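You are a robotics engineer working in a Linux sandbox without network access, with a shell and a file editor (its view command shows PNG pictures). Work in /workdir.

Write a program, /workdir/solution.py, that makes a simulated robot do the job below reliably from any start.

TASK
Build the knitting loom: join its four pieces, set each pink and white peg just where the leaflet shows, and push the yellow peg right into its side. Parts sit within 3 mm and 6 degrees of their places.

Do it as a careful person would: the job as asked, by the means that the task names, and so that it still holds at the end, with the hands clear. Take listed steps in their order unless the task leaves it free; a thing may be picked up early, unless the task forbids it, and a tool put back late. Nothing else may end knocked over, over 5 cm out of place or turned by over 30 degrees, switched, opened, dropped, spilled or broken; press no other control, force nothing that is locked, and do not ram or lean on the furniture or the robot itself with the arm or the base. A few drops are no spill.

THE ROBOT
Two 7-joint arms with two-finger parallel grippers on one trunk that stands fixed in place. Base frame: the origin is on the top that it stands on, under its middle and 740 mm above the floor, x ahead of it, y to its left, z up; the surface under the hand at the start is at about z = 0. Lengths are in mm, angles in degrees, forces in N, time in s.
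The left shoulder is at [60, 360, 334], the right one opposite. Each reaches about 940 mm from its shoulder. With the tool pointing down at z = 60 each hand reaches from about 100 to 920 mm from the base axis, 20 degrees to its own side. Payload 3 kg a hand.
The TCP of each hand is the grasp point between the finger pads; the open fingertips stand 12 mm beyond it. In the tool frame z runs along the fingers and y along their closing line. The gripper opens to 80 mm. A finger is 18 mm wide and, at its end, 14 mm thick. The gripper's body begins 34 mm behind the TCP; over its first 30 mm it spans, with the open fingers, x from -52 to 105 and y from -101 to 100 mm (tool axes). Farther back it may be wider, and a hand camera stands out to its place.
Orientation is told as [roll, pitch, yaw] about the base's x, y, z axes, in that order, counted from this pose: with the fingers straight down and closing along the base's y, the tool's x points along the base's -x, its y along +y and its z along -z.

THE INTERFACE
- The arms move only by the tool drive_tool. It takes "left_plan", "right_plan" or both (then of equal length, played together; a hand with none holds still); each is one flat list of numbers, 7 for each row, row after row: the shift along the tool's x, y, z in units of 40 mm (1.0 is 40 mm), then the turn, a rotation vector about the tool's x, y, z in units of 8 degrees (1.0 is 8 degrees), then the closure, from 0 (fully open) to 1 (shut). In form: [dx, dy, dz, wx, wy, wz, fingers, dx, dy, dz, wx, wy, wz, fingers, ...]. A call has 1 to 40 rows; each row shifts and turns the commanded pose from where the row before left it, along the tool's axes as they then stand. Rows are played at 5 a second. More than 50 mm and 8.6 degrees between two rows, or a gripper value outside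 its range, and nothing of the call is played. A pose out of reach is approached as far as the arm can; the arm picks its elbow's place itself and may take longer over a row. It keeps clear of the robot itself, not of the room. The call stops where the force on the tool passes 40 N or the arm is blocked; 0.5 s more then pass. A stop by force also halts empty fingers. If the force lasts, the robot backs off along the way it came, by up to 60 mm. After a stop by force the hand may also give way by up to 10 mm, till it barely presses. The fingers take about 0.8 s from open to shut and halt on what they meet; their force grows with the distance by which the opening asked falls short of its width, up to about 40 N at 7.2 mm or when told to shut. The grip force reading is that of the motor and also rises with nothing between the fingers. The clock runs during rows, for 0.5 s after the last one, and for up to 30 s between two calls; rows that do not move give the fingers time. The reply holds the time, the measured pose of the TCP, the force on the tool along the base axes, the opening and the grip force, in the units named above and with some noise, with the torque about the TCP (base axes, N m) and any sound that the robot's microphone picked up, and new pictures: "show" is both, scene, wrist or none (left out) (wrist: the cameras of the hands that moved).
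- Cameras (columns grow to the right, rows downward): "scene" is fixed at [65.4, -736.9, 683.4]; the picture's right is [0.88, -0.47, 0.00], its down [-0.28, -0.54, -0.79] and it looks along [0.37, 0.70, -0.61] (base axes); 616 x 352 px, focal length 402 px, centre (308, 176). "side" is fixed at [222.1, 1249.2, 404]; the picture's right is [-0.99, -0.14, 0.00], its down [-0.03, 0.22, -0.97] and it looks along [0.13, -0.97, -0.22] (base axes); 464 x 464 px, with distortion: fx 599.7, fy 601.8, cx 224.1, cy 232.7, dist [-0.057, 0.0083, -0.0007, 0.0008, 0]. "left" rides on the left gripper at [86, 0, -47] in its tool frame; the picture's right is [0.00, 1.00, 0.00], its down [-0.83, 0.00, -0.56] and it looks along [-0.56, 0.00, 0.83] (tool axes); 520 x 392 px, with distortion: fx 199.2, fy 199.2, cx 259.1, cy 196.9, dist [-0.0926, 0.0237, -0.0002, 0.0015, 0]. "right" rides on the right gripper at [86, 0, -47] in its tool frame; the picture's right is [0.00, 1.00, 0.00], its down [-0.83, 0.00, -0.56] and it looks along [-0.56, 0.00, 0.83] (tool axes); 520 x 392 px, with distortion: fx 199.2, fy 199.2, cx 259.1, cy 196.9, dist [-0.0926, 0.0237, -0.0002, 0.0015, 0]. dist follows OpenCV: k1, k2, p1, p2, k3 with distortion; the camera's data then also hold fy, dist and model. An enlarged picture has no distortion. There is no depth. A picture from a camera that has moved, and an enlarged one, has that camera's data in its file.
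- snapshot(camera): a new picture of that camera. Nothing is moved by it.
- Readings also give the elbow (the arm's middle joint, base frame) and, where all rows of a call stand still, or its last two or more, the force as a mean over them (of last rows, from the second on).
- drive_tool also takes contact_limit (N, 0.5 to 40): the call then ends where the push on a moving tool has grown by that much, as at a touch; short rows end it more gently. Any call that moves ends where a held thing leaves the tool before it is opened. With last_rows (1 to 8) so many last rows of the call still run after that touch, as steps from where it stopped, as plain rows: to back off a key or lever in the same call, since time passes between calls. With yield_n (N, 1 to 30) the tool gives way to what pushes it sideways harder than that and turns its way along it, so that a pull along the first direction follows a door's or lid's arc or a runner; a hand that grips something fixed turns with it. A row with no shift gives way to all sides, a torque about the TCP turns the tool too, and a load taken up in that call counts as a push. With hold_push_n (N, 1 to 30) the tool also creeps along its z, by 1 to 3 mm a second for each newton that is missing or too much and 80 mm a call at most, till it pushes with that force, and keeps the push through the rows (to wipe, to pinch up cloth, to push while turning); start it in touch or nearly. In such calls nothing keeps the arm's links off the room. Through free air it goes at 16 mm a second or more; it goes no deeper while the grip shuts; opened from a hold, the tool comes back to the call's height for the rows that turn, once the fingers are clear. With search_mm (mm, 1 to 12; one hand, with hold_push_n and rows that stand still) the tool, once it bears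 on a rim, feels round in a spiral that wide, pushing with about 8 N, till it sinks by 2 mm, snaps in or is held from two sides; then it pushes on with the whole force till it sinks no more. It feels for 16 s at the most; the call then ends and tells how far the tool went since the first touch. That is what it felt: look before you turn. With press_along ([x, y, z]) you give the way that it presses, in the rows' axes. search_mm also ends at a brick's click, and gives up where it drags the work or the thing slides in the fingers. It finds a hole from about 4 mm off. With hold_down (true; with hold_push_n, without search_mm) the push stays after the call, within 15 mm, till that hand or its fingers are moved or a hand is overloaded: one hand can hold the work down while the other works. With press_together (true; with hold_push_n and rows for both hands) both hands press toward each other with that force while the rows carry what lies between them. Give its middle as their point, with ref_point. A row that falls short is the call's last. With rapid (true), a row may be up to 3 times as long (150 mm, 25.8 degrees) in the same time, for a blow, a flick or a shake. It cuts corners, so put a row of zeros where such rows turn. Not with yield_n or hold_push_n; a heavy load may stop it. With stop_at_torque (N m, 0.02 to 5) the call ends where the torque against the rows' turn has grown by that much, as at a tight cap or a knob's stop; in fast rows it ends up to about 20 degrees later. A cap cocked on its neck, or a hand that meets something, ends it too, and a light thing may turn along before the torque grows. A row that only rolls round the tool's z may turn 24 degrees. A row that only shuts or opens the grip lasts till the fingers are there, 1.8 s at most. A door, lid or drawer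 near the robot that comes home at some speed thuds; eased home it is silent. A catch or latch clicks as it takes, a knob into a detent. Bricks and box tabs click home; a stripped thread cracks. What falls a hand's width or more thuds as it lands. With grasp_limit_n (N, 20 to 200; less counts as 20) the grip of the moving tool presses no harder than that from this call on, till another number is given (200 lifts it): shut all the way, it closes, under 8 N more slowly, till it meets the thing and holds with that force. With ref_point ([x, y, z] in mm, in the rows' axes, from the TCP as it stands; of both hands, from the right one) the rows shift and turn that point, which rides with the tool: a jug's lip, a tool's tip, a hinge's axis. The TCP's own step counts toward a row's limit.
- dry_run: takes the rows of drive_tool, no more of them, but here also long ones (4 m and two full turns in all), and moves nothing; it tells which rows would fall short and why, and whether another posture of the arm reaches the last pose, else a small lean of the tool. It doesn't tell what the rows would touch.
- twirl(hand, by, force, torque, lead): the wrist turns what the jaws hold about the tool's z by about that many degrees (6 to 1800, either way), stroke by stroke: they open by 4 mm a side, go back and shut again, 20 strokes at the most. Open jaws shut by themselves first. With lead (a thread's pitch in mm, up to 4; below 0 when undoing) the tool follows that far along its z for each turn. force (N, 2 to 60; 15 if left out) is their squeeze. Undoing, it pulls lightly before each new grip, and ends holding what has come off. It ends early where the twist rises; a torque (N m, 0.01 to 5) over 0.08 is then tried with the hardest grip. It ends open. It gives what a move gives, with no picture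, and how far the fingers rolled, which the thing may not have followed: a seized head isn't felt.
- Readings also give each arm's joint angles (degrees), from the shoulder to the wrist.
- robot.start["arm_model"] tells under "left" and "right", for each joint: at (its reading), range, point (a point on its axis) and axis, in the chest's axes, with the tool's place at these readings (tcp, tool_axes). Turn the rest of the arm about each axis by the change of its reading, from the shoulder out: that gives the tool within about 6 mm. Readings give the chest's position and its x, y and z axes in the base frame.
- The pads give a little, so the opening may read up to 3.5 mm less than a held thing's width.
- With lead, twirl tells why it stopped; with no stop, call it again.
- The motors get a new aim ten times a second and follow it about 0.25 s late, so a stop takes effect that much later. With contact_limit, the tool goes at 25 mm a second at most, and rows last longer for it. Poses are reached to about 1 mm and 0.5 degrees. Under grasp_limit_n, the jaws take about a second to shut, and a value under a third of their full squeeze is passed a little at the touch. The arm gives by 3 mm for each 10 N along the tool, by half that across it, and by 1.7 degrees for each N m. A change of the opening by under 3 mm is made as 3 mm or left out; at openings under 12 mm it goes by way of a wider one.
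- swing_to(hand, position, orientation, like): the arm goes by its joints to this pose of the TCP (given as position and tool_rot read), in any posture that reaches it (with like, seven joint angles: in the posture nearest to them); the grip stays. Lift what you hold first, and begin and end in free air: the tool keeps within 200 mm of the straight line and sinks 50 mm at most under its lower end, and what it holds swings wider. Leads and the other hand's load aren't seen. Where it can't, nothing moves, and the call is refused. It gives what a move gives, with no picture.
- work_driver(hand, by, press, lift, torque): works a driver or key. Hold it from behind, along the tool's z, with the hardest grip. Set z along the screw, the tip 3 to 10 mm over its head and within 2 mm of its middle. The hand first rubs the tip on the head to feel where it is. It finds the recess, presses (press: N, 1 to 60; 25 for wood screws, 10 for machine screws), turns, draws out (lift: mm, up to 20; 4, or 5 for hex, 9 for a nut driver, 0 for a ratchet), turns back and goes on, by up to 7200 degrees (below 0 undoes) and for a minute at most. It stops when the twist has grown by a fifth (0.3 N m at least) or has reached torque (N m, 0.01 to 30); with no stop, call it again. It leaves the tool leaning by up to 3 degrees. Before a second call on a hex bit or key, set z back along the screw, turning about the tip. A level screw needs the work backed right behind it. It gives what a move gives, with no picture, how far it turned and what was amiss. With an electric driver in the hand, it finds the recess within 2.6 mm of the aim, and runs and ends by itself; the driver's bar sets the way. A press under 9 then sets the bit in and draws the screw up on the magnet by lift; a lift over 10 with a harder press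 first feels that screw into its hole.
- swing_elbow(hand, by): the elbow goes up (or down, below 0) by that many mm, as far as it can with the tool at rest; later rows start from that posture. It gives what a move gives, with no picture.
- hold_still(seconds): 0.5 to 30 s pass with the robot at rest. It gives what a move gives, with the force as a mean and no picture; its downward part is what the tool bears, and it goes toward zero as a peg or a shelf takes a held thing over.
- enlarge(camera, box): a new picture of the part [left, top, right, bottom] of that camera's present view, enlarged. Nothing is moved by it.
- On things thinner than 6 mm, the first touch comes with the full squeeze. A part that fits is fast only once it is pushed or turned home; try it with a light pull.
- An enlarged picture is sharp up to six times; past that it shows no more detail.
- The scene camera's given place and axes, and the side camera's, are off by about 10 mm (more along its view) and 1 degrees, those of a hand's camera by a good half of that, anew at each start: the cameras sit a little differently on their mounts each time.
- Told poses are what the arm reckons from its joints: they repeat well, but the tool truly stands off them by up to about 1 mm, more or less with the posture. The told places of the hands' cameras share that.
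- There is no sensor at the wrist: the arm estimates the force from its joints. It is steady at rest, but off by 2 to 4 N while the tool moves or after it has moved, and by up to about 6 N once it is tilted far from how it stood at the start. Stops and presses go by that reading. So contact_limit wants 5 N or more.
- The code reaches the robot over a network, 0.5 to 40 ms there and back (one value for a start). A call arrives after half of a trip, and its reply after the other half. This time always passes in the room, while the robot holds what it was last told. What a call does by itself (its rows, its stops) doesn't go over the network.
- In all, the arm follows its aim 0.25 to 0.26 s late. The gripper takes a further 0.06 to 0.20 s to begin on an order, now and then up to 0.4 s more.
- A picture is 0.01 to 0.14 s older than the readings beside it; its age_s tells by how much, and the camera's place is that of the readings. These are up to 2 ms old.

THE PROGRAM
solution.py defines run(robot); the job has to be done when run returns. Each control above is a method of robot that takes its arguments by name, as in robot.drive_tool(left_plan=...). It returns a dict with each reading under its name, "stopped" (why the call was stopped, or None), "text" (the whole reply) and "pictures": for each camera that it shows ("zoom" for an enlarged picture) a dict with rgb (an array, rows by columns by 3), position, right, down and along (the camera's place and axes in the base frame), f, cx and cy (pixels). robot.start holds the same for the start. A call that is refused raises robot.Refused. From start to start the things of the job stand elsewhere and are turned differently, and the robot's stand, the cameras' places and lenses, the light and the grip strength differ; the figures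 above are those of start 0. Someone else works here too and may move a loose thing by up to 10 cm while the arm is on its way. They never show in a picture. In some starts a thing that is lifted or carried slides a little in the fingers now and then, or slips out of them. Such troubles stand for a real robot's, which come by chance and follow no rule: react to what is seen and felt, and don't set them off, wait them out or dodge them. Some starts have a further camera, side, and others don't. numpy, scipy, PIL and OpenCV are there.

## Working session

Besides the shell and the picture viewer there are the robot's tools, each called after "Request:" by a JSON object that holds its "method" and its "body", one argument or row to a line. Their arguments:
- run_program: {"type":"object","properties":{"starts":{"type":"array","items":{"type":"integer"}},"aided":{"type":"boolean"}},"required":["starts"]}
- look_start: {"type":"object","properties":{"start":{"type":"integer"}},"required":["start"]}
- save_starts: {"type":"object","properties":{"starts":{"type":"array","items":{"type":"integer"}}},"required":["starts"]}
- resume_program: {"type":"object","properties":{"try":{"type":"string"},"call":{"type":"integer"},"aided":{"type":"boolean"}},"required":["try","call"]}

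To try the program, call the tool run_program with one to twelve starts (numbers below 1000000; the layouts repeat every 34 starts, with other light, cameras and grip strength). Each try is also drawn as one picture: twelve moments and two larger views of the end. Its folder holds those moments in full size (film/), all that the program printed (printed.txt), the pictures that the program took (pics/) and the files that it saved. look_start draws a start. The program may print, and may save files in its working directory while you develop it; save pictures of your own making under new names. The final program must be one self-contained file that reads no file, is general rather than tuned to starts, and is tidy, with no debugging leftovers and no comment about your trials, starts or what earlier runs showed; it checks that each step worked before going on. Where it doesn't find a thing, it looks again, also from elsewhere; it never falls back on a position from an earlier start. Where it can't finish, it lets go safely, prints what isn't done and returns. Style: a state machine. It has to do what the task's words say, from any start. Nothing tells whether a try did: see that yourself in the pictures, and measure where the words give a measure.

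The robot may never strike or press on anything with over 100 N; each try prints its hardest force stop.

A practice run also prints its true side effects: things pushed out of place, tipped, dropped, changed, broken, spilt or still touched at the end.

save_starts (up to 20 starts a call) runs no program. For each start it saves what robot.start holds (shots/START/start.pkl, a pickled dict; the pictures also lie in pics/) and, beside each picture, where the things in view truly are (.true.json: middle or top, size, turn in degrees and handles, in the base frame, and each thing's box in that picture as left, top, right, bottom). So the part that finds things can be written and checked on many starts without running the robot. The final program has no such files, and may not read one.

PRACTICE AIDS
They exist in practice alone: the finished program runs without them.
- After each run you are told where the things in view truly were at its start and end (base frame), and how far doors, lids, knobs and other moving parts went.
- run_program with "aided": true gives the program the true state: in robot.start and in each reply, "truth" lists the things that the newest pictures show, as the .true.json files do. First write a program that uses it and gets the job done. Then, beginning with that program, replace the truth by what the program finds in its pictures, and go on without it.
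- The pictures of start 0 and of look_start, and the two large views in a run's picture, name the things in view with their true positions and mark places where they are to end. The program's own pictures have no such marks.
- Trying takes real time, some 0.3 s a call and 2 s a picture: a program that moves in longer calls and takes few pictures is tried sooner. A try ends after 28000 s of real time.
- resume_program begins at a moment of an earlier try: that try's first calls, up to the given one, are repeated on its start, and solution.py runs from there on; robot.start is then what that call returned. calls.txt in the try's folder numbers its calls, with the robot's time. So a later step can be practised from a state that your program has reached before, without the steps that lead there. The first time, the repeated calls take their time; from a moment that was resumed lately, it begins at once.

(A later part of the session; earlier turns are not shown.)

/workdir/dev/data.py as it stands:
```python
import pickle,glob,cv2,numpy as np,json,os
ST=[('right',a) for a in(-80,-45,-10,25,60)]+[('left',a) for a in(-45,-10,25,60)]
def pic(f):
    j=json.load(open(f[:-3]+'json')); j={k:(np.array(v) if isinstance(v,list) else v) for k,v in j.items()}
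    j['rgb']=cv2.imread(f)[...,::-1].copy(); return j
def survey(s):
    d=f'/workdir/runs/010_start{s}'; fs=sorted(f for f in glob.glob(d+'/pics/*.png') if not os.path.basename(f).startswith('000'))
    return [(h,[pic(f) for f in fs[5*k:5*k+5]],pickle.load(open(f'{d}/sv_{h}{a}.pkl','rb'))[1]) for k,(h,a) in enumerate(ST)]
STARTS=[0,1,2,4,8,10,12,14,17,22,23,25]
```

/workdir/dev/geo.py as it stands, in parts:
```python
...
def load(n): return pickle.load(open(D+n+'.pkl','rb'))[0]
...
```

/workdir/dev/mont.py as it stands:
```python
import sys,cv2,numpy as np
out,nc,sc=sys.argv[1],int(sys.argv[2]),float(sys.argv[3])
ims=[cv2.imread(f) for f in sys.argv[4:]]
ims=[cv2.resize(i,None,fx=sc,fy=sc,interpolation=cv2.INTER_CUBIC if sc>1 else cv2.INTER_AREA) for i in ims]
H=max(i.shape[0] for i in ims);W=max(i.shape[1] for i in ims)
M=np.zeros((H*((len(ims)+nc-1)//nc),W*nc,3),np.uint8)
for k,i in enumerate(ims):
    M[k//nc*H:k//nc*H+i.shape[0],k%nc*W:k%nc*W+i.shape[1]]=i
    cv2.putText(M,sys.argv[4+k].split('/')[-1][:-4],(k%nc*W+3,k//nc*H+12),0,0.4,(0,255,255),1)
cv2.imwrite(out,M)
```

```bash
mkdir -p /workdir/src; cd /workdir
cat > dev/build.sh <<'E'
#!/bin/bash
cd /workdir; python3 - "$@" <<'P'
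import glob,sys
parts=[open(f).read().strip('\n') for f in sorted(glob.glob('src/*.py'))]
open('dev/sol.py','w').write('\n\n\n'.join(parts)+'\n')
open('solution.py','w').write('\n\n\n'.join(parts+[open(f).read().strip('\n') for f in sys.argv[1:]])+'\n')
P
E
chmod +x dev/build.sh
cat > src/00_head.py <<'E'
"""Builds the knitting loom with two arms.  Lengths are in mm, angles in degrees, forces in N.

The hand cameras map the table and are calibrated on the fingers and the pieces.  A state machine then
lays the purple bar on a free spot, lowers the two bends and the teal bar onto their dovetails, sets the
pink and the white pegs and pushes the yellow peg in.  Every step is aimed and checked by camera.
"""
import itertools
import math
from dataclasses import dataclass, field
from functools import cached_property

import cv2
import numpy as np
from scipy.optimize import least_squares
from scipy.spatial.transform import Rotation


# ---------------------------------------------------------------- poses (4 x 4 matrices)

def frame(x=0.0, y=0.0, z=0.0, yaw=0.0, pitch=0.0, roll=0.0):
    cy, sy, cp, sp, cr, sr = (f(math.radians(a)) for a in (yaw, pitch, roll) for f in (math.cos, math.sin))
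    return np.array([[cy * cp, cy * sp * sr - sy * cr, cy * sp * cr + sy * sr, x],
                     [sy * cp, sy * sp * sr + cy * cr, sy * sp * cr - cy * sr, y],
                     [-sp, cp * sr, cp * cr, z],
                     [0.0, 0.0, 0.0, 1.0]])


FINGERS_DOWN = frame(pitch=180)


def tool_frame(x, y, z, yaw, lean=0.0):
    """A tool pose; a positive lean about the closing line raises the camera's side."""
    return frame(x, y, z, yaw, lean) @ FINGERS_DOWN


def twist(six):
    """The pose made of a shift and a rotation vector."""
    pose = np.eye(4)
    pose[:3, :3] = cv2.Rodrigues(np.radians(np.asarray(six[3:], float)))[0]
    pose[:3, 3] = six[:3]
    return pose


def untwist(pose):
    return np.r_[pose[:3, 3], Rotation.from_matrix(pose[:3, :3]).as_rotvec(degrees=True)]


def inv(pose):
    back = np.eye(4)
    back[:3, :3] = pose[:3, :3].T
    back[:3, 3] = -pose[:3, :3].T @ pose[:3, 3]
    return back


def carry(pose, points):
    return np.asarray(points, float) @ pose[:3, :3].T + pose[:3, 3]


def shifted(pose, by):
    moved = pose.copy()
    moved[:3, 3] += by
    return moved


def raised(pose, by):
    return shifted(pose, (0, 0, by))


def heading(vector):
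    return math.degrees(math.atan2(vector[1], vector[0]))


def yaw_of(pose):
    return heading(pose[:2, 0])


def wrap(angle):
    return (angle + 180) % 360 - 180


def norm(vector):
    return float(np.linalg.norm(vector))


def angle_between(a, b):
    return math.degrees(math.atan2(norm(np.cross(a, b)), np.dot(a, b)))


def apart(a, b):
    """The horizontal distance between two poses."""
    return norm(a[:2, 3] - b[:2, 3])


def levelled(pose, z=0.0):
    return frame(pose[0, 3], pose[1, 3], z, yaw_of(pose))


def box_corners(box):
    return np.array(list(itertools.product(*box)), float)


def box_distance(points, boxes):
    """Signed distances (points by boxes) to boxes given as ((x0, x1), (y0, y1), (z0, z1))."""
    boxes = np.asarray(boxes, float)
    beyond = np.abs(points[:, None] - boxes.mean(2)) - (boxes[:, :, 1] - boxes[:, :, 0]) / 2
    return np.sqrt((np.maximum(beyond, 0) ** 2).sum(2)) + np.minimum(beyond.max(2), 0)


def ramp(value, zero, one):
    return np.clip((value - zero) / (one - zero), 0, 1)
E
cat > src/10_shapes.py <<'E'
# ---------------------------------------------------------------- the parts

HEIGHT = 22.0
PEG_LENGTH = 52.5
PEG_TIP = 12.0
RACK_FLOOR = HEIGHT - PEG_TIP


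@dataclass
class Contour:
    """Points on the edges that a camera sees, in the shape's own frame."""
    points: np.ndarray
    tangents: np.ndarray
    outward: np.ndarray
    kinds: np.ndarray

    SKYLINE, CREASE, HOLE = range(3)

    def select(self, keep):
        return Contour(self.points[keep], self.tangents[keep], self.outward[keep], self.kinds[keep])


class Prism:
    """A flat part: outlines (the part lies to their left) drawn up from z = 0, with chamfered holes."""
    CELL = 0.25
    REACH = 140

    def __init__(self, outlines, holes=(), height=HEIGHT):
        self.outlines = [np.array(outline, float) for outline in outlines]
        self.holes = np.array(holes, float).reshape(-1, 2)
        self.height = height
        corners = np.vstack(self.outlines)
        self.box = (*zip(corners.min(0), corners.max(0)), (0, height))
        self.middle = np.mean(self.box, 1)
        self.bounds = np.vstack([np.c_[corners, np.full(len(corners), z)] for z in (0, height)])
        self.rim, self.along = self._walk_round()
        self.mask = np.zeros((int(2 * self.REACH / self.CELL),) * 2, np.uint8)
        cv2.fillPoly(self.mask, [np.int32(np.round((o + self.REACH) / self.CELL)) for o in self.outlines], 1)
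        self.mask = cv2.erode(self.mask, np.ones((3, 3)))
        grid = np.mgrid[-self.REACH:self.REACH:7, -self.REACH:self.REACH:7].reshape(2, -1).T
        self.face = grid[self.covers(grid)].astype(float)
        plan = np.vstack([self.face, self.rim[::2]])
        self.balls = np.vstack([np.c_[plan, np.full(len(plan), height), np.zeros(len(plan))],
                                np.c_[self.rim[::2], np.tile([height / 2, 0], (len(self.rim[::2]), 1))]])

    def _walk_round(self):
        points, tangents = [], []
        for outline in self.outlines:
            for a, b in zip(outline, np.roll(outline, -1, 0)):
                length = norm(b - a)
                steps = [length / 2] if length < 4 else np.linspace(1.2, length - 1.2, round(length / 2.2))
                points += [a + (b - a) * s / length for s in steps]
                tangents += [(b - a) / length] * len(steps)
        return np.array(points), np.array(tangents)

    def covers(self, points):
        cells = np.clip(np.round((points[..., :2] + self.REACH) / self.CELL).astype(int), 0, len(self.mask) - 1)
        return self.mask[cells[..., 1], cells[..., 0]] > 0

    def hides(self, points, eye):
        """Which points lie behind this part as seen from the eye."""
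        levels = np.linspace(0.5, self.height, 8)
        share = (levels - points[:, 2:]) / np.maximum(eye[2] - points[:, 2:], 1e-6)
        crossings = points[:, None] + share[..., None] * (eye - points)[:, None]
        return (self.covers(crossings) & (share > 0.004) & (share < 1)).any(1)

    def contour(self, eye):
        count = len(self.rim)
        tangents = np.c_[self.along, np.zeros(count)]
        outward = np.cross(tangents, [0, 0, 1])
        top, foot = (np.c_[self.rim, np.full(count, z)] for z in (self.height, 0))
        facing = ((eye - top) * outward).sum(1) / np.linalg.norm(eye - top, axis=1)
        wall = facing > 0.06
        sharp = wall | (facing < 0.005)
        seen = wall & ~self.hides(foot, eye)
        points = [top[sharp], foot[seen]]
        directions = [tangents[sharp], tangents[seen]]
        kinds = [np.where(wall[sharp], Contour.CREASE, Contour.SKYLINE), np.full(seen.sum(), Contour.SKYLINE)]
        for hole in self.holes:
            bore = bore_contour(np.r_[hole, self.height], eye)
            points.append(bore.points)
            directions.append(bore.tangents)
            kinds.append(bore.kinds)
        directions = np.vstack(directions)
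        return Contour(np.vstack(points), directions, np.cross(directions, [0, 0, 1]), np.concatenate(kinds))


def bore_contour(mouth, eye, count=20):
    """The lower edge of the chamfer of an upright hole, as far as the rim leaves it in sight."""
    turn = np.arange(count) * 2 * np.pi / count
    radial = np.c_[np.cos(turn), np.sin(turn), np.zeros(count)]
    points = mouth + 4.1 * radial - [0, 0, 1]
    sight = eye - points
    seen = (sight * radial).sum(1) < 1.05 * sight[:, 2]
    return Contour(points, np.cross(radial, [0, 0, 1]), -radial, np.full(count, Contour.HOLE)).select(seen)


class Turned:
    """A round part along z, tip at the origin, made of convex sections given as (z, radius) lists."""

    def __init__(self, sections):
        turn = np.arange(48) * 2 * np.pi / 48
        self.sections = [np.vstack([np.c_[r * np.cos(turn), r * np.sin(turn), np.full(48, z)] for z, r in section])
                         for section in sections]
        self.profile = np.array([ring for section in sections for ring in section], float)
        widest, length = self.profile[:, 1].max(), self.profile[:, 0].max()
        self.box = ((-widest, widest), (-widest, widest), (0, length))
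        self.middle = np.mean(self.box, 1)
        self.bounds = np.vstack(self.sections)[::4]
        self.balls = np.array([[0, 0, z, r] for z, r in
                               [(4, 4.5), (9, 4.5), (16, 6.3), (23, 6.3), (30, 6.3), (37, 6.3), (length - 6.5, 7.8)]])

    def radius(self, z):
        return np.interp(z, self.profile[:, 0] + np.arange(len(self.profile)) * 1e-6, self.profile[:, 1], 0, 0)

    def hides(self, points, eye):
        sight = eye - points
        share = np.clip(-(points[:, :2] * sight[:, :2]).sum(1) / ((sight[:, :2] ** 2).sum(1) + 1e-9), 0, 1)
        length = np.linalg.norm(sight, axis=1, keepdims=True)
        near = points[:, None] + (share[:, None] + np.linspace(-12, 12, 9) / length)[..., None] * sight[:, None]
        radius = self.radius(near[..., 2])
        return ((radius > 0) & (np.hypot(near[..., 0], near[..., 1]) < radius + 0.6)).any(1) & (share > 0)

    def contour(self, eye):
        ahead = (self.middle - eye) / norm(self.middle - eye)
        across = np.cross(ahead, [0.01, 0.007, 1])
        across /= norm(across)
        axes = np.c_[across, np.cross(ahead, across)]

        def flatten(points):
            return np.float32(1000 * ((points - eye) @ axes) / ((points - eye) @ ahead)[:, None])

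        hulls = [section[cv2.convexHull(flatten(section), returnPoints=False)[:, 0]] for section in self.sections]
        outlines = [flatten(hull) for hull in hulls]
        points, tangents, outward = [], [], []
        for index, hull in enumerate(hulls):
            loop = np.vstack([hull, hull[:1]])
            run = np.r_[0, np.cumsum(np.linalg.norm(np.diff(loop, axis=0) @ axes, axis=1))]
            marks = np.arange(0.3, run[-1], 0.8)
            here = np.column_stack([np.interp(marks, run, loop[:, k]) for k in range(3)])
            along = np.diff(loop, axis=0)[np.searchsorted(run, marks, side="right") - 1]
            along /= np.linalg.norm(along, axis=1, keepdims=True)
            out = np.cross(along, ahead)
            out *= np.sign((out * (here - hull.mean(0))).sum(1))[:, None]
            free = [all(cv2.pointPolygonTest(other, (float(u), float(v)), True) < -2
                        for k, other in enumerate(outlines) if k != index) for u, v in flatten(here)]
            points.append(here[free])
            tangents.append(along[free])
            outward.append(out[free])
        points = np.vstack(points)
        return Contour(points, np.vstack(tangents), np.vstack(outward), np.full(len(points), Contour.SKYLINE))


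def arc(radius, first, last, count, x=0.0):
    return [(x + radius * math.cos(a), radius * math.sin(a)) for a in np.radians(np.linspace(first, last, count))]


def bar_outline():
    end = [(56.9, -15), (56.9, -4.95), (66.9, -7.9), (66.9, 7.9), (56.9, 4.95), (56.9, 15)]
    return end + [(-x, -y) for x, y in end]


def bend_outline():
    def socket(y):
        return [(0.2, y + 5.35), (10.3, y + 8.4), (10.3, y - 8.4), (0.2, y - 5.35)]
    return arc(64.9, -89.82, 89.82, 61) + socket(50) + arc(35.1, 89.67, -89.67, 37) + socket(-50)


def rectangle(length, width):
    return [(length / 2, -width / 2), (length / 2, width / 2), (-length / 2, width / 2), (-length / 2, -width / 2)]


BAR = Prism([bar_outline()], [(-38, 0), (0, 0), (38, 0)])
BEND = Prism([bend_outline()], arc(50, -67.5, 67.5, 4))
RACK = Prism([rectangle(180, 88)])
PEG = Turned([[(0, 3.4), (0.6, 4), (PEG_TIP, 4)],
              [(PEG_TIP, 6), (44, 6)],
              [(44, 6), (47, 7.5), (49, 7.5), (PEG_LENGTH, 4)]])

# The loom's frame is in its middle, on the table, with the purple bar at -y and its side hole facing -y.
# As on the leaflet, the pegs alternate all the way round, with a white one in the middle of the purple bar.
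SEATS = {"purple": frame(y=-50), "east": frame(x=57), "teal": frame(y=50), "west": frame(x=-57, yaw=180)}
HOLES = np.array([(-38, -50), (0, -50), (38, -50)] + arc(50, -67.5, 67.5, 4, 57)
                 + [(38, 50), (0, 50), (-38, 50)] + arc(50, 112.5, 247.5, 4, -57))
HOLE_COLOURS = ["pink", "white"] * 7
SIDE_HOLE = np.array([19.0, -15.0, 11.0])
RING = Prism([arc(64.9, -90, 90, 61, 57) + arc(64.9, 90, 270, 61, -57),
              arc(35.1, 90, -90, 37, 57) + arc(35.1, 270, 90, 37, -57)], HOLES)


@dataclass(eq=False)
class Thing:
    shape: object
    colour: str
    pose: np.ndarray
    fixed: bool = False

    @property
    def place(self):
        return carry(self.pose, self.shape.middle)

    @property
    def upright(self):
        return self.pose[2, 2] > 0.9

    def balls(self, pose=None):
        """Balls (x, y, z, radius) that stand for the thing in checks for clearance."""
        return np.c_[carry(self.pose if pose is None else pose, self.shape.balls[:, :3]), self.shape.balls[:, 3]]
E
cat > src/20_vision.py <<'E'
# ---------------------------------------------------------------- the hand and its camera

MOUNT = np.array([[0, -0.8268, -0.5625, 85.8], [1, 0, 0, 0], [0, -0.5625, 0.8268, -47.1], [0, 0, 0, 1]])
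OPEN = 80.0
BODY_BOXES = [((-18, 18), (-101, 101), (-48, -34)),
              ((-24, 24), (-104, 104), (-100, -46)),
              ((-53, -28), (-14, 14), (-77, -45)),
              ((72, 100), (-14, 14), (-70, -47)),
              ((86, 110), (-14, 14), (-84, -58)),
              ((24, 80), (-8, 8), (-106, -66)),
              ((-48, 48), (-82, 82), (-150, -100))]


def finger_boxes(width):
    """Boxes in the tool's frame: for each finger its tip, its slanting middle and its root."""
    boxes = []
    for inner, outer, thick, heights in ((0, 14.5, 9, (-7, 12)), (7, 20, 10, (-14, -7)), (10, 26, 10.5, (-34, -14))):
        boxes += [((-thick, thick), sorted((side * (width / 2 + inner), side * (width / 2 + outer))), heights)
                  for side in (-1, 1)]
    return boxes


def hand_boxes(width):
    return finger_boxes(width) + BODY_BOXES


class Camera:
    """What is learnt about a hand's camera: its error on the mount and how it renders the table."""

    def __init__(self):
        self.error = np.eye(4)
        self.table = np.zeros(3)


class View:
    """One picture of a hand's camera."""

    def __init__(self, picture, camera, width):
        self.camera = camera
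        self.width = width
        self.rgb = np.asarray(picture["rgb"])
        self.focal = np.array([picture["f"], picture.get("fy", picture["f"])], float)
        self.centre = np.array([picture["cx"], picture["cy"]], float) - 0.5
        self.distortion = picture.get("dist")
        self.size = np.array(self.rgb.shape[1::-1])
        u, _, v = np.linalg.svd(np.c_[picture["right"], picture["down"], picture["along"]])
        self.told = np.eye(4)
        self.told[:3, :3], self.told[:3, 3] = u @ v, picture["position"]
        self.tool = self.told @ inv(MOUNT)
        self.maps = {}

    @property
    def pose(self):
        return self.told @ self.camera.error

    @property
    def eye(self):
        return self.pose[:3, 3]

    def project(self, points, pose=None):
        seen = carry(inv(self.pose if pose is None else pose), points)
        flat = seen[..., :2] / np.maximum(seen[..., 2:], 1)
        if self.distortion is not None:
            k1, k2, p1, p2, k3 = self.distortion
            x, y = flat[..., 0], flat[..., 1]
            r = x * x + y * y
            flat = flat * (1 + r * (k1 + r * (k2 + r * k3)))[..., None] + np.stack(
                [2 * p1 * x * y + p2 * (r + 2 * x * x), p1 * (r + 2 * y * y) + 2 * p2 * x * y], -1)
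        return flat * self.focal + self.centre

    def contains(self, pixels, margin=1.0):
        return ((pixels >= margin) & (pixels <= self.size - 1 - margin)).all(-1)

    def scale(self, point):
        """Pixels per mm at a point."""
        return self.focal[0] / max(carry(inv(self.pose), point)[2], 20)

    def behind_hand(self, points, margin=1.5):
        """Which points are hidden by the fingers or the gripper's body."""
        back = inv(self.tool)
        eye = carry(back, self.eye)
        sight = carry(back, points) - eye
        sight[np.abs(sight) < 1e-6] = 1e-6
        boxes = np.array(finger_boxes(self.width) + BODY_BOXES[:2], float) + [-margin, margin]
        shares = (boxes - eye[:, None]) / sight[:, None, :, None]
        enter, leave = shares.min(3).max(2), shares.max(3).min(2)
        return ((enter < leave) & (enter < 1) & (leave > 0)).any(1)

    def shows(self, points):
        return self.contains(self.project(points), 2) & ~self.behind_hand(points)

    @cached_property
    def smooth(self):
        return cv2.GaussianBlur(np.float32(self.rgb), (0, 0), 0.8)

    @cached_property
    def tints(self):
        """Logarithms of red over green, blue over green, and green."""
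        red, green, blue = cv2.split(np.log(self.smooth + 4))
        return np.dstack([red - green, blue - green, green])

    def likeness(self, colour):
        """For each pixel, from 0 to 1, how well it matches a colour; tints count from the table's."""
        if colour not in self.maps:
            red, blue, light = cv2.split(np.float32(self.tints - self.camera.table))
            grey_red, grey_blue = -self.camera.table[:2]
            paleness = (red * grey_red + blue * grey_blue) / (grey_red ** 2 + grey_blue ** 2)
            tests = {
                "teal": lambda: (ramp(-red, 0.1, 0.3), ramp(blue + 0.25 * red, 0.1, 0)),
                "purple": lambda: (ramp(blue, 0.04, 0.16), ramp(red, 0.08, 0.24), ramp(blue - 0.45 * red, -0.08, 0)),
                "pink": lambda: (ramp(red, 0.28, 0.55), ramp(blue - 0.3 * red, -0.42, -0.3),
                                 ramp(blue - 0.45 * red, 0, -0.08)),
                "yellow": lambda: (ramp(-blue - red, 0.12, 0.35), ramp(-blue, 0.4, 0.7), ramp(red, 0.05, 0.15)),
                "wood": lambda: (ramp(red - blue, 0.42, 0.62), ramp(-blue, 0.2, 0.3), ramp(-blue - red, 0.35, 0.2)),
                "white": lambda: (ramp(paleness + np.clip(light, 0, 0.4), 0.3, 0.8), ramp(light, -0.9, -0.6),
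                                  ramp(np.hypot(red - grey_red, blue - grey_blue), 0.3, 0.2)),
                "table": lambda: (ramp(paleness, 0.6, 0.4), ramp(np.hypot(red, blue), 0.17, 0.11),
                                  ramp(light, -0.95, -0.75)),
            }
            self.maps[colour] = np.float32(math.prod(tests[colour]()))
        return self.maps[colour]

    def sample(self, image, pixels):
        grid = np.float32(pixels).reshape(len(pixels), -1, 2)
        values = cv2.remap(image, grid, None, cv2.INTER_LINEAR, borderMode=cv2.BORDER_REPLICATE)
        return values.reshape(pixels.shape[:-1] + image.shape[2:])

    def share(self, colour, points):
        """How much of the colour is seen at these points; None if most of them are out of sight."""
        seen = self.shows(points)
        if seen.mean() < 0.5:
            return None
        return float(self.sample(self.likeness(colour), self.project(points[seen])).mean())


# ---------------------------------------------------------------- fitting shapes to pictures

@dataclass
class Matches:
    """Edge points of a shape, the pixels where they were found, and the edges' normals in the picture."""
    view: View
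    points: np.ndarray
    pixels: np.ndarray
    normals: np.ndarray
    sought: int

    def misses(self, pose, camera_pose=None):
        return ((self.view.project(carry(pose, self.points), camera_pose) - self.pixels) * self.normals).sum(1)


def peak_offsets(strength, offsets):
    """For each row the place of its highest value, between the samples, and that value."""
    rows = np.arange(len(strength))
    best = np.clip(strength.argmax(1), 1, len(offsets) - 2)
    before, peak, after = (strength[rows, best + k] for k in (-1, 0, 1))
    nudge = np.clip((before - after) / np.minimum(2 * (before - 2 * peak + after), -1e-9), -1, 1)
    return offsets[best] + nudge * (offsets[1] - offsets[0]), np.where((peak >= before) & (peak >= after), peak, 0)


def match_edges(view, contour, pose, colours, reach, others=()):
    """Looks for a contour's edges within `reach` pixels: from afar by colour, close by by contrast."""
    coarse = reach > 3
    if coarse:
        contour = contour.select(contour.kinds != Contour.CREASE)
    world = carry(pose, contour.points)
    seen = view.contains(view.project(world), 3) & ~view.behind_hand(world)
    for other in others:
        back = inv(other.pose)
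        seen &= ~other.shape.hides(carry(back, world), carry(back, view.eye))
    contour = contour.select(seen)
    if not seen.any():
        return Matches(view, contour.points, np.zeros((0, 2)), np.zeros((0, 2)), 0)
    pixels = view.project(world[seen])
    along, outward = (view.project(carry(pose, contour.points + 0.1 * d)) - pixels
                      for d in (contour.tangents, contour.outward))
    normals = along[:, ::-1] * [1, -1] / (np.linalg.norm(along, axis=1, keepdims=True) + 1e-9)
    normals *= np.sign((normals * outward).sum(1))[:, None]

    step, side = (0.5, 4) if coarse else (0.25, 4)
    count = math.ceil(reach / step)
    offsets = np.arange(-count, count + 1) * step
    line = pixels[:, None] + (np.arange(-count - side, count + side + 1) * step)[:, None] * normals[:, None]
    own = sum(view.sample(view.likeness(colour), line) for colour in colours)
    rgb = view.sample(view.smooth, line)
    inner, outer = slice(0, -2 * side), slice(2 * side, None)
    change = rgb[:, inner] - rgb[:, outer]
    darker = change.mean(2) / (rgb[:, inner].mean(2) + 10)
    is_hole = (contour.kinds == Contour.HOLE)[:, None]
    if coarse:
        strength = np.where(is_hole, 1.2 * darker * own[:, inner], own[:, inner] - own[:, outer])
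        found, peak = peak_offsets(strength * (1 - 0.4 * (offsets / reach) ** 2), offsets)
        good = peak > 0.22
    else:
        strength = np.linalg.norm(change, axis=2) + np.linalg.norm(change - change.mean(2, keepdims=True), axis=2)
        strength[is_hole & (darker < 0)] = 0
        found, peak = peak_offsets(strength * (1 - 0.15 * (offsets / reach) ** 2), offsets)
        good = (peak > 9) & (own[:, :side + 1].max(1) > 0.3)
    return Matches(view, contour.points[good], (pixels + found[:, None] * normals)[good], normals[good], len(good))


@dataclass
class Fit:
    pose: np.ndarray
    quality: float
    matches: list = field(default_factory=list)


def solve_pose(matches, pose, guess, pivot, slack, tolerance):
    """Gauss-Newton on the edge misses, held to the guess by `slack` (mm and degrees about the pivot)."""
    for _ in range(4):
        offset = untwist(inv(guess @ pivot) @ pose @ pivot)
        normal, pull = np.diag(1 / np.square(slack)), -offset / np.square(slack)
        nudges = [pose @ pivot @ twist(0.05 * axis) @ inv(pivot) for axis in np.eye(6)]
        for match in matches:
            if len(match.points):
                misses = match.misses(pose)
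                slopes = np.column_stack([(match.misses(nudge) - misses) / 0.05 for nudge in nudges])
                weights = min(1, 40 / len(misses)) / (tolerance ** 2 + misses ** 2 * (1 + (misses / tolerance) ** 2 / 9))
                normal = normal + slopes.T @ (slopes * weights[:, None])
                pull = pull - slopes.T @ (misses * weights)
        pose = pose @ pivot @ twist(np.linalg.solve(normal, pull)) @ inv(pivot)
    return pose


def fit_shape(shape, colours, guess, views, slack, reach, others=(), pivot=None):
    """Fits a shape that is within `reach` mm of the guess; the quality is the share of its edges that agree."""
    pivot = frame(*shape.middle) if pivot is None else pivot
    pose = guess
    scales = [view.scale(carry(guess, shape.middle)) for view in views]
    spans = [reach, reach]
    while spans[-1] * max(scales) > 6:
        spans.append(spans[-1] * 0.6)
    plan = [[max(span * scale, 3.5) for scale in scales] for span in spans] + [[2.5] * len(views), [1.8] * len(views)]
    matches = []
    for reaches in plan:
        matches = [match_edges(view, shape.contour(carry(inv(pose), view.eye)), pose, colours, pixels, others)
                   for view, pixels in zip(views, reaches)]
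        pose = solve_pose(matches, pose, guess, pivot, np.asarray(slack, float), max(0.35, max(reaches) / 6))
    agreeing = sum((np.abs(match.misses(pose)) < 0.9).sum() for match in matches)
    return Fit(pose, agreeing / max(sum(match.sought for match in matches), 25), matches)
E
dev/build.sh; cat > dev/dbg.py <<'E'
import sys; sys.path.insert(0,'/workdir/dev')
from sol import *
import pickle,glob
np.set_printoptions(precision=2,suppress=True,linewidth=200)
def draw(view,fits,sc=1.5):
    im=cv2.resize(view.rgb[...,::-1],None,fx=sc,fy=sc,interpolation=cv2.INTER_CUBIC)
    for shape,f in fits:
        c=shape.contour(carry(inv(f.pose),view.eye))
        for u in view.project(carry(f.pose,c.points)): cv2.circle(im,tuple(int(x) for x in np.clip(((u+.5)*sc-.5)*16,-1e6,1e6)),8,(0,0,255),-1,cv2.LINE_AA,4)
        for m in f.matches:
            if m.view is view:
                for u,e in zip(m.pixels,m.misses(f.pose)):
                    if abs(e)<.9: cv2.circle(im,tuple(int(x) for x in ((u+.5)*sc-.5)*16),10,(0,255,0),-1,cv2.LINE_AA,4)
    return im
def sheet(ims,nc,path='/workdir/pics/m.png'):
    H=max(i.shape[0] for i in ims);W=max(i.shape[1] for i in ims)
    M=np.zeros((H*((len(ims)+nc-1)//nc),W*nc,3),np.uint8)
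    for k,i in enumerate(ims): M[k//nc*H:k//nc*H+i.shape[0],k%nc*W:k%nc*W+i.shape[1]]=i if i.ndim==3 else i[...,None]
    cv2.imwrite(path,M)
E
cat > /tmp/a.py <<'E'
import sys; sys.path.insert(0,'/workdir/dev')
from dbg import *
import time
cam=Camera(); cam.error=twist([-2.48,-5.0,-0.64,-.592,.46,-.035])
L=lambda n,w=80:View(pickle.load(open(f'/workdir/runs/008_start11/{n}.pkl','rb'))[0],cam,w)
v=L('yel0'); cam.table=np.median(v.tints[:200,:200].reshape(-1,3),0); print(cam.table)
objs={'purple':(BAR,'purple',frame(345,-493,0,168),6),'bend':(BEND,'teal',frame(385.4,-360,0,176),5),'teal':(BAR,'teal',frame(424,-210,0,49),4),'peg':(PEG,'pink',frame(383,-125,6.3,155+180,88)@frame(z=-26),3)}
ims=[];ALL=[]
for o,(sh,col,g,n) in objs.items():
    for k in range(n):
        v=L(f'{o}{k}'); t=time.time()
        if o=='peg': g=frame(383,-125,6.3,-124,88)@frame(z=-26)
        f=fit_shape(sh,[col],g,[v],[5,5,2,1,1,5] if o!='peg' else [2,5,5,8,2,.01],4)
        print(o,k,round(f.quality,2),f.pose[:3,3],f.pose[2,:2]*57.3,round(yaw_of(f.pose),2),round(time.time()-t,2))
        if k in(0,3) or o=='peg': ims.append(draw(v,[(sh,f)],1.2))
sheet(ims,3)
E
python3 /tmp/a.py
```

```text
[-0.14  0.09  4.85]
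purple 0 0.99 [ 344.43 -492.8    -1.16] [-0.2  -0.14] 167.42 0.04
purple 1 1.0 [ 344.04 -492.6    -1.15] [-0.   -0.69] 167.32 0.03
purple 2 0.99 [ 344.97 -493.29   -1.14] [-0.03 -0.14] 167.33 0.03
purple 3 0.99 [ 344.86 -493.21   -0.75] [ 0.02 -0.2 ] 167.4 0.03
purple 4 1.0 [ 344.71 -492.28   -1.05] [ 0.23 -0.8 ] 167.33 0.03
purple 5 0.98 [ 345.24 -492.92   -0.87] [-0.17 -0.19] 167.38 0.03
bend 0 0.99 [ 385.92 -359.4    -0.99] [-0.13 -0.32] 175.75 0.03
bend 1 0.98 [ 384.78 -359.27   -1.  ] [ 0.09 -0.  ] 175.76 0.03
bend 2 0.99 [ 385.2  -359.11   -0.81] [-0.36 -0.45] 175.77 0.03
bend 3 1.0 [ 385.19 -359.2    -0.79] [-0.38 -0.48] 175.79 0.03
bend 4 0.97 [ 385.38 -359.39   -0.53] [0.08 0.03] 175.9 0.03
teal 0 0.96 [ 424.57 -209.21   -0.4 ] [ 0.66 -0.27] 49.09 0.03
teal 1 1.0 [ 423.88 -209.16   -0.35] [0.48 0.25] 48.98 0.03
teal 2 0.96 [ 423.64 -210.22   -1.53] [-0.57 -0.72] 49.04 0.03
teal 3 0.96 [ 423.61 -210.09   -1.45] [-0.49 -0.38] 49.05 0.03
peg 0 0.8 [ 395.26 -102.14    4.76] [-57.21  -0.33] -122.82 0.04
peg 1 0.8 [ 395.94 -102.83    8.24] [-57.3   -0.13] -150.62 0.04
peg 2 0.85 [ 395.56 -102.03    7.4 ] [-57.29  -0.06] 67.41 0.04
```

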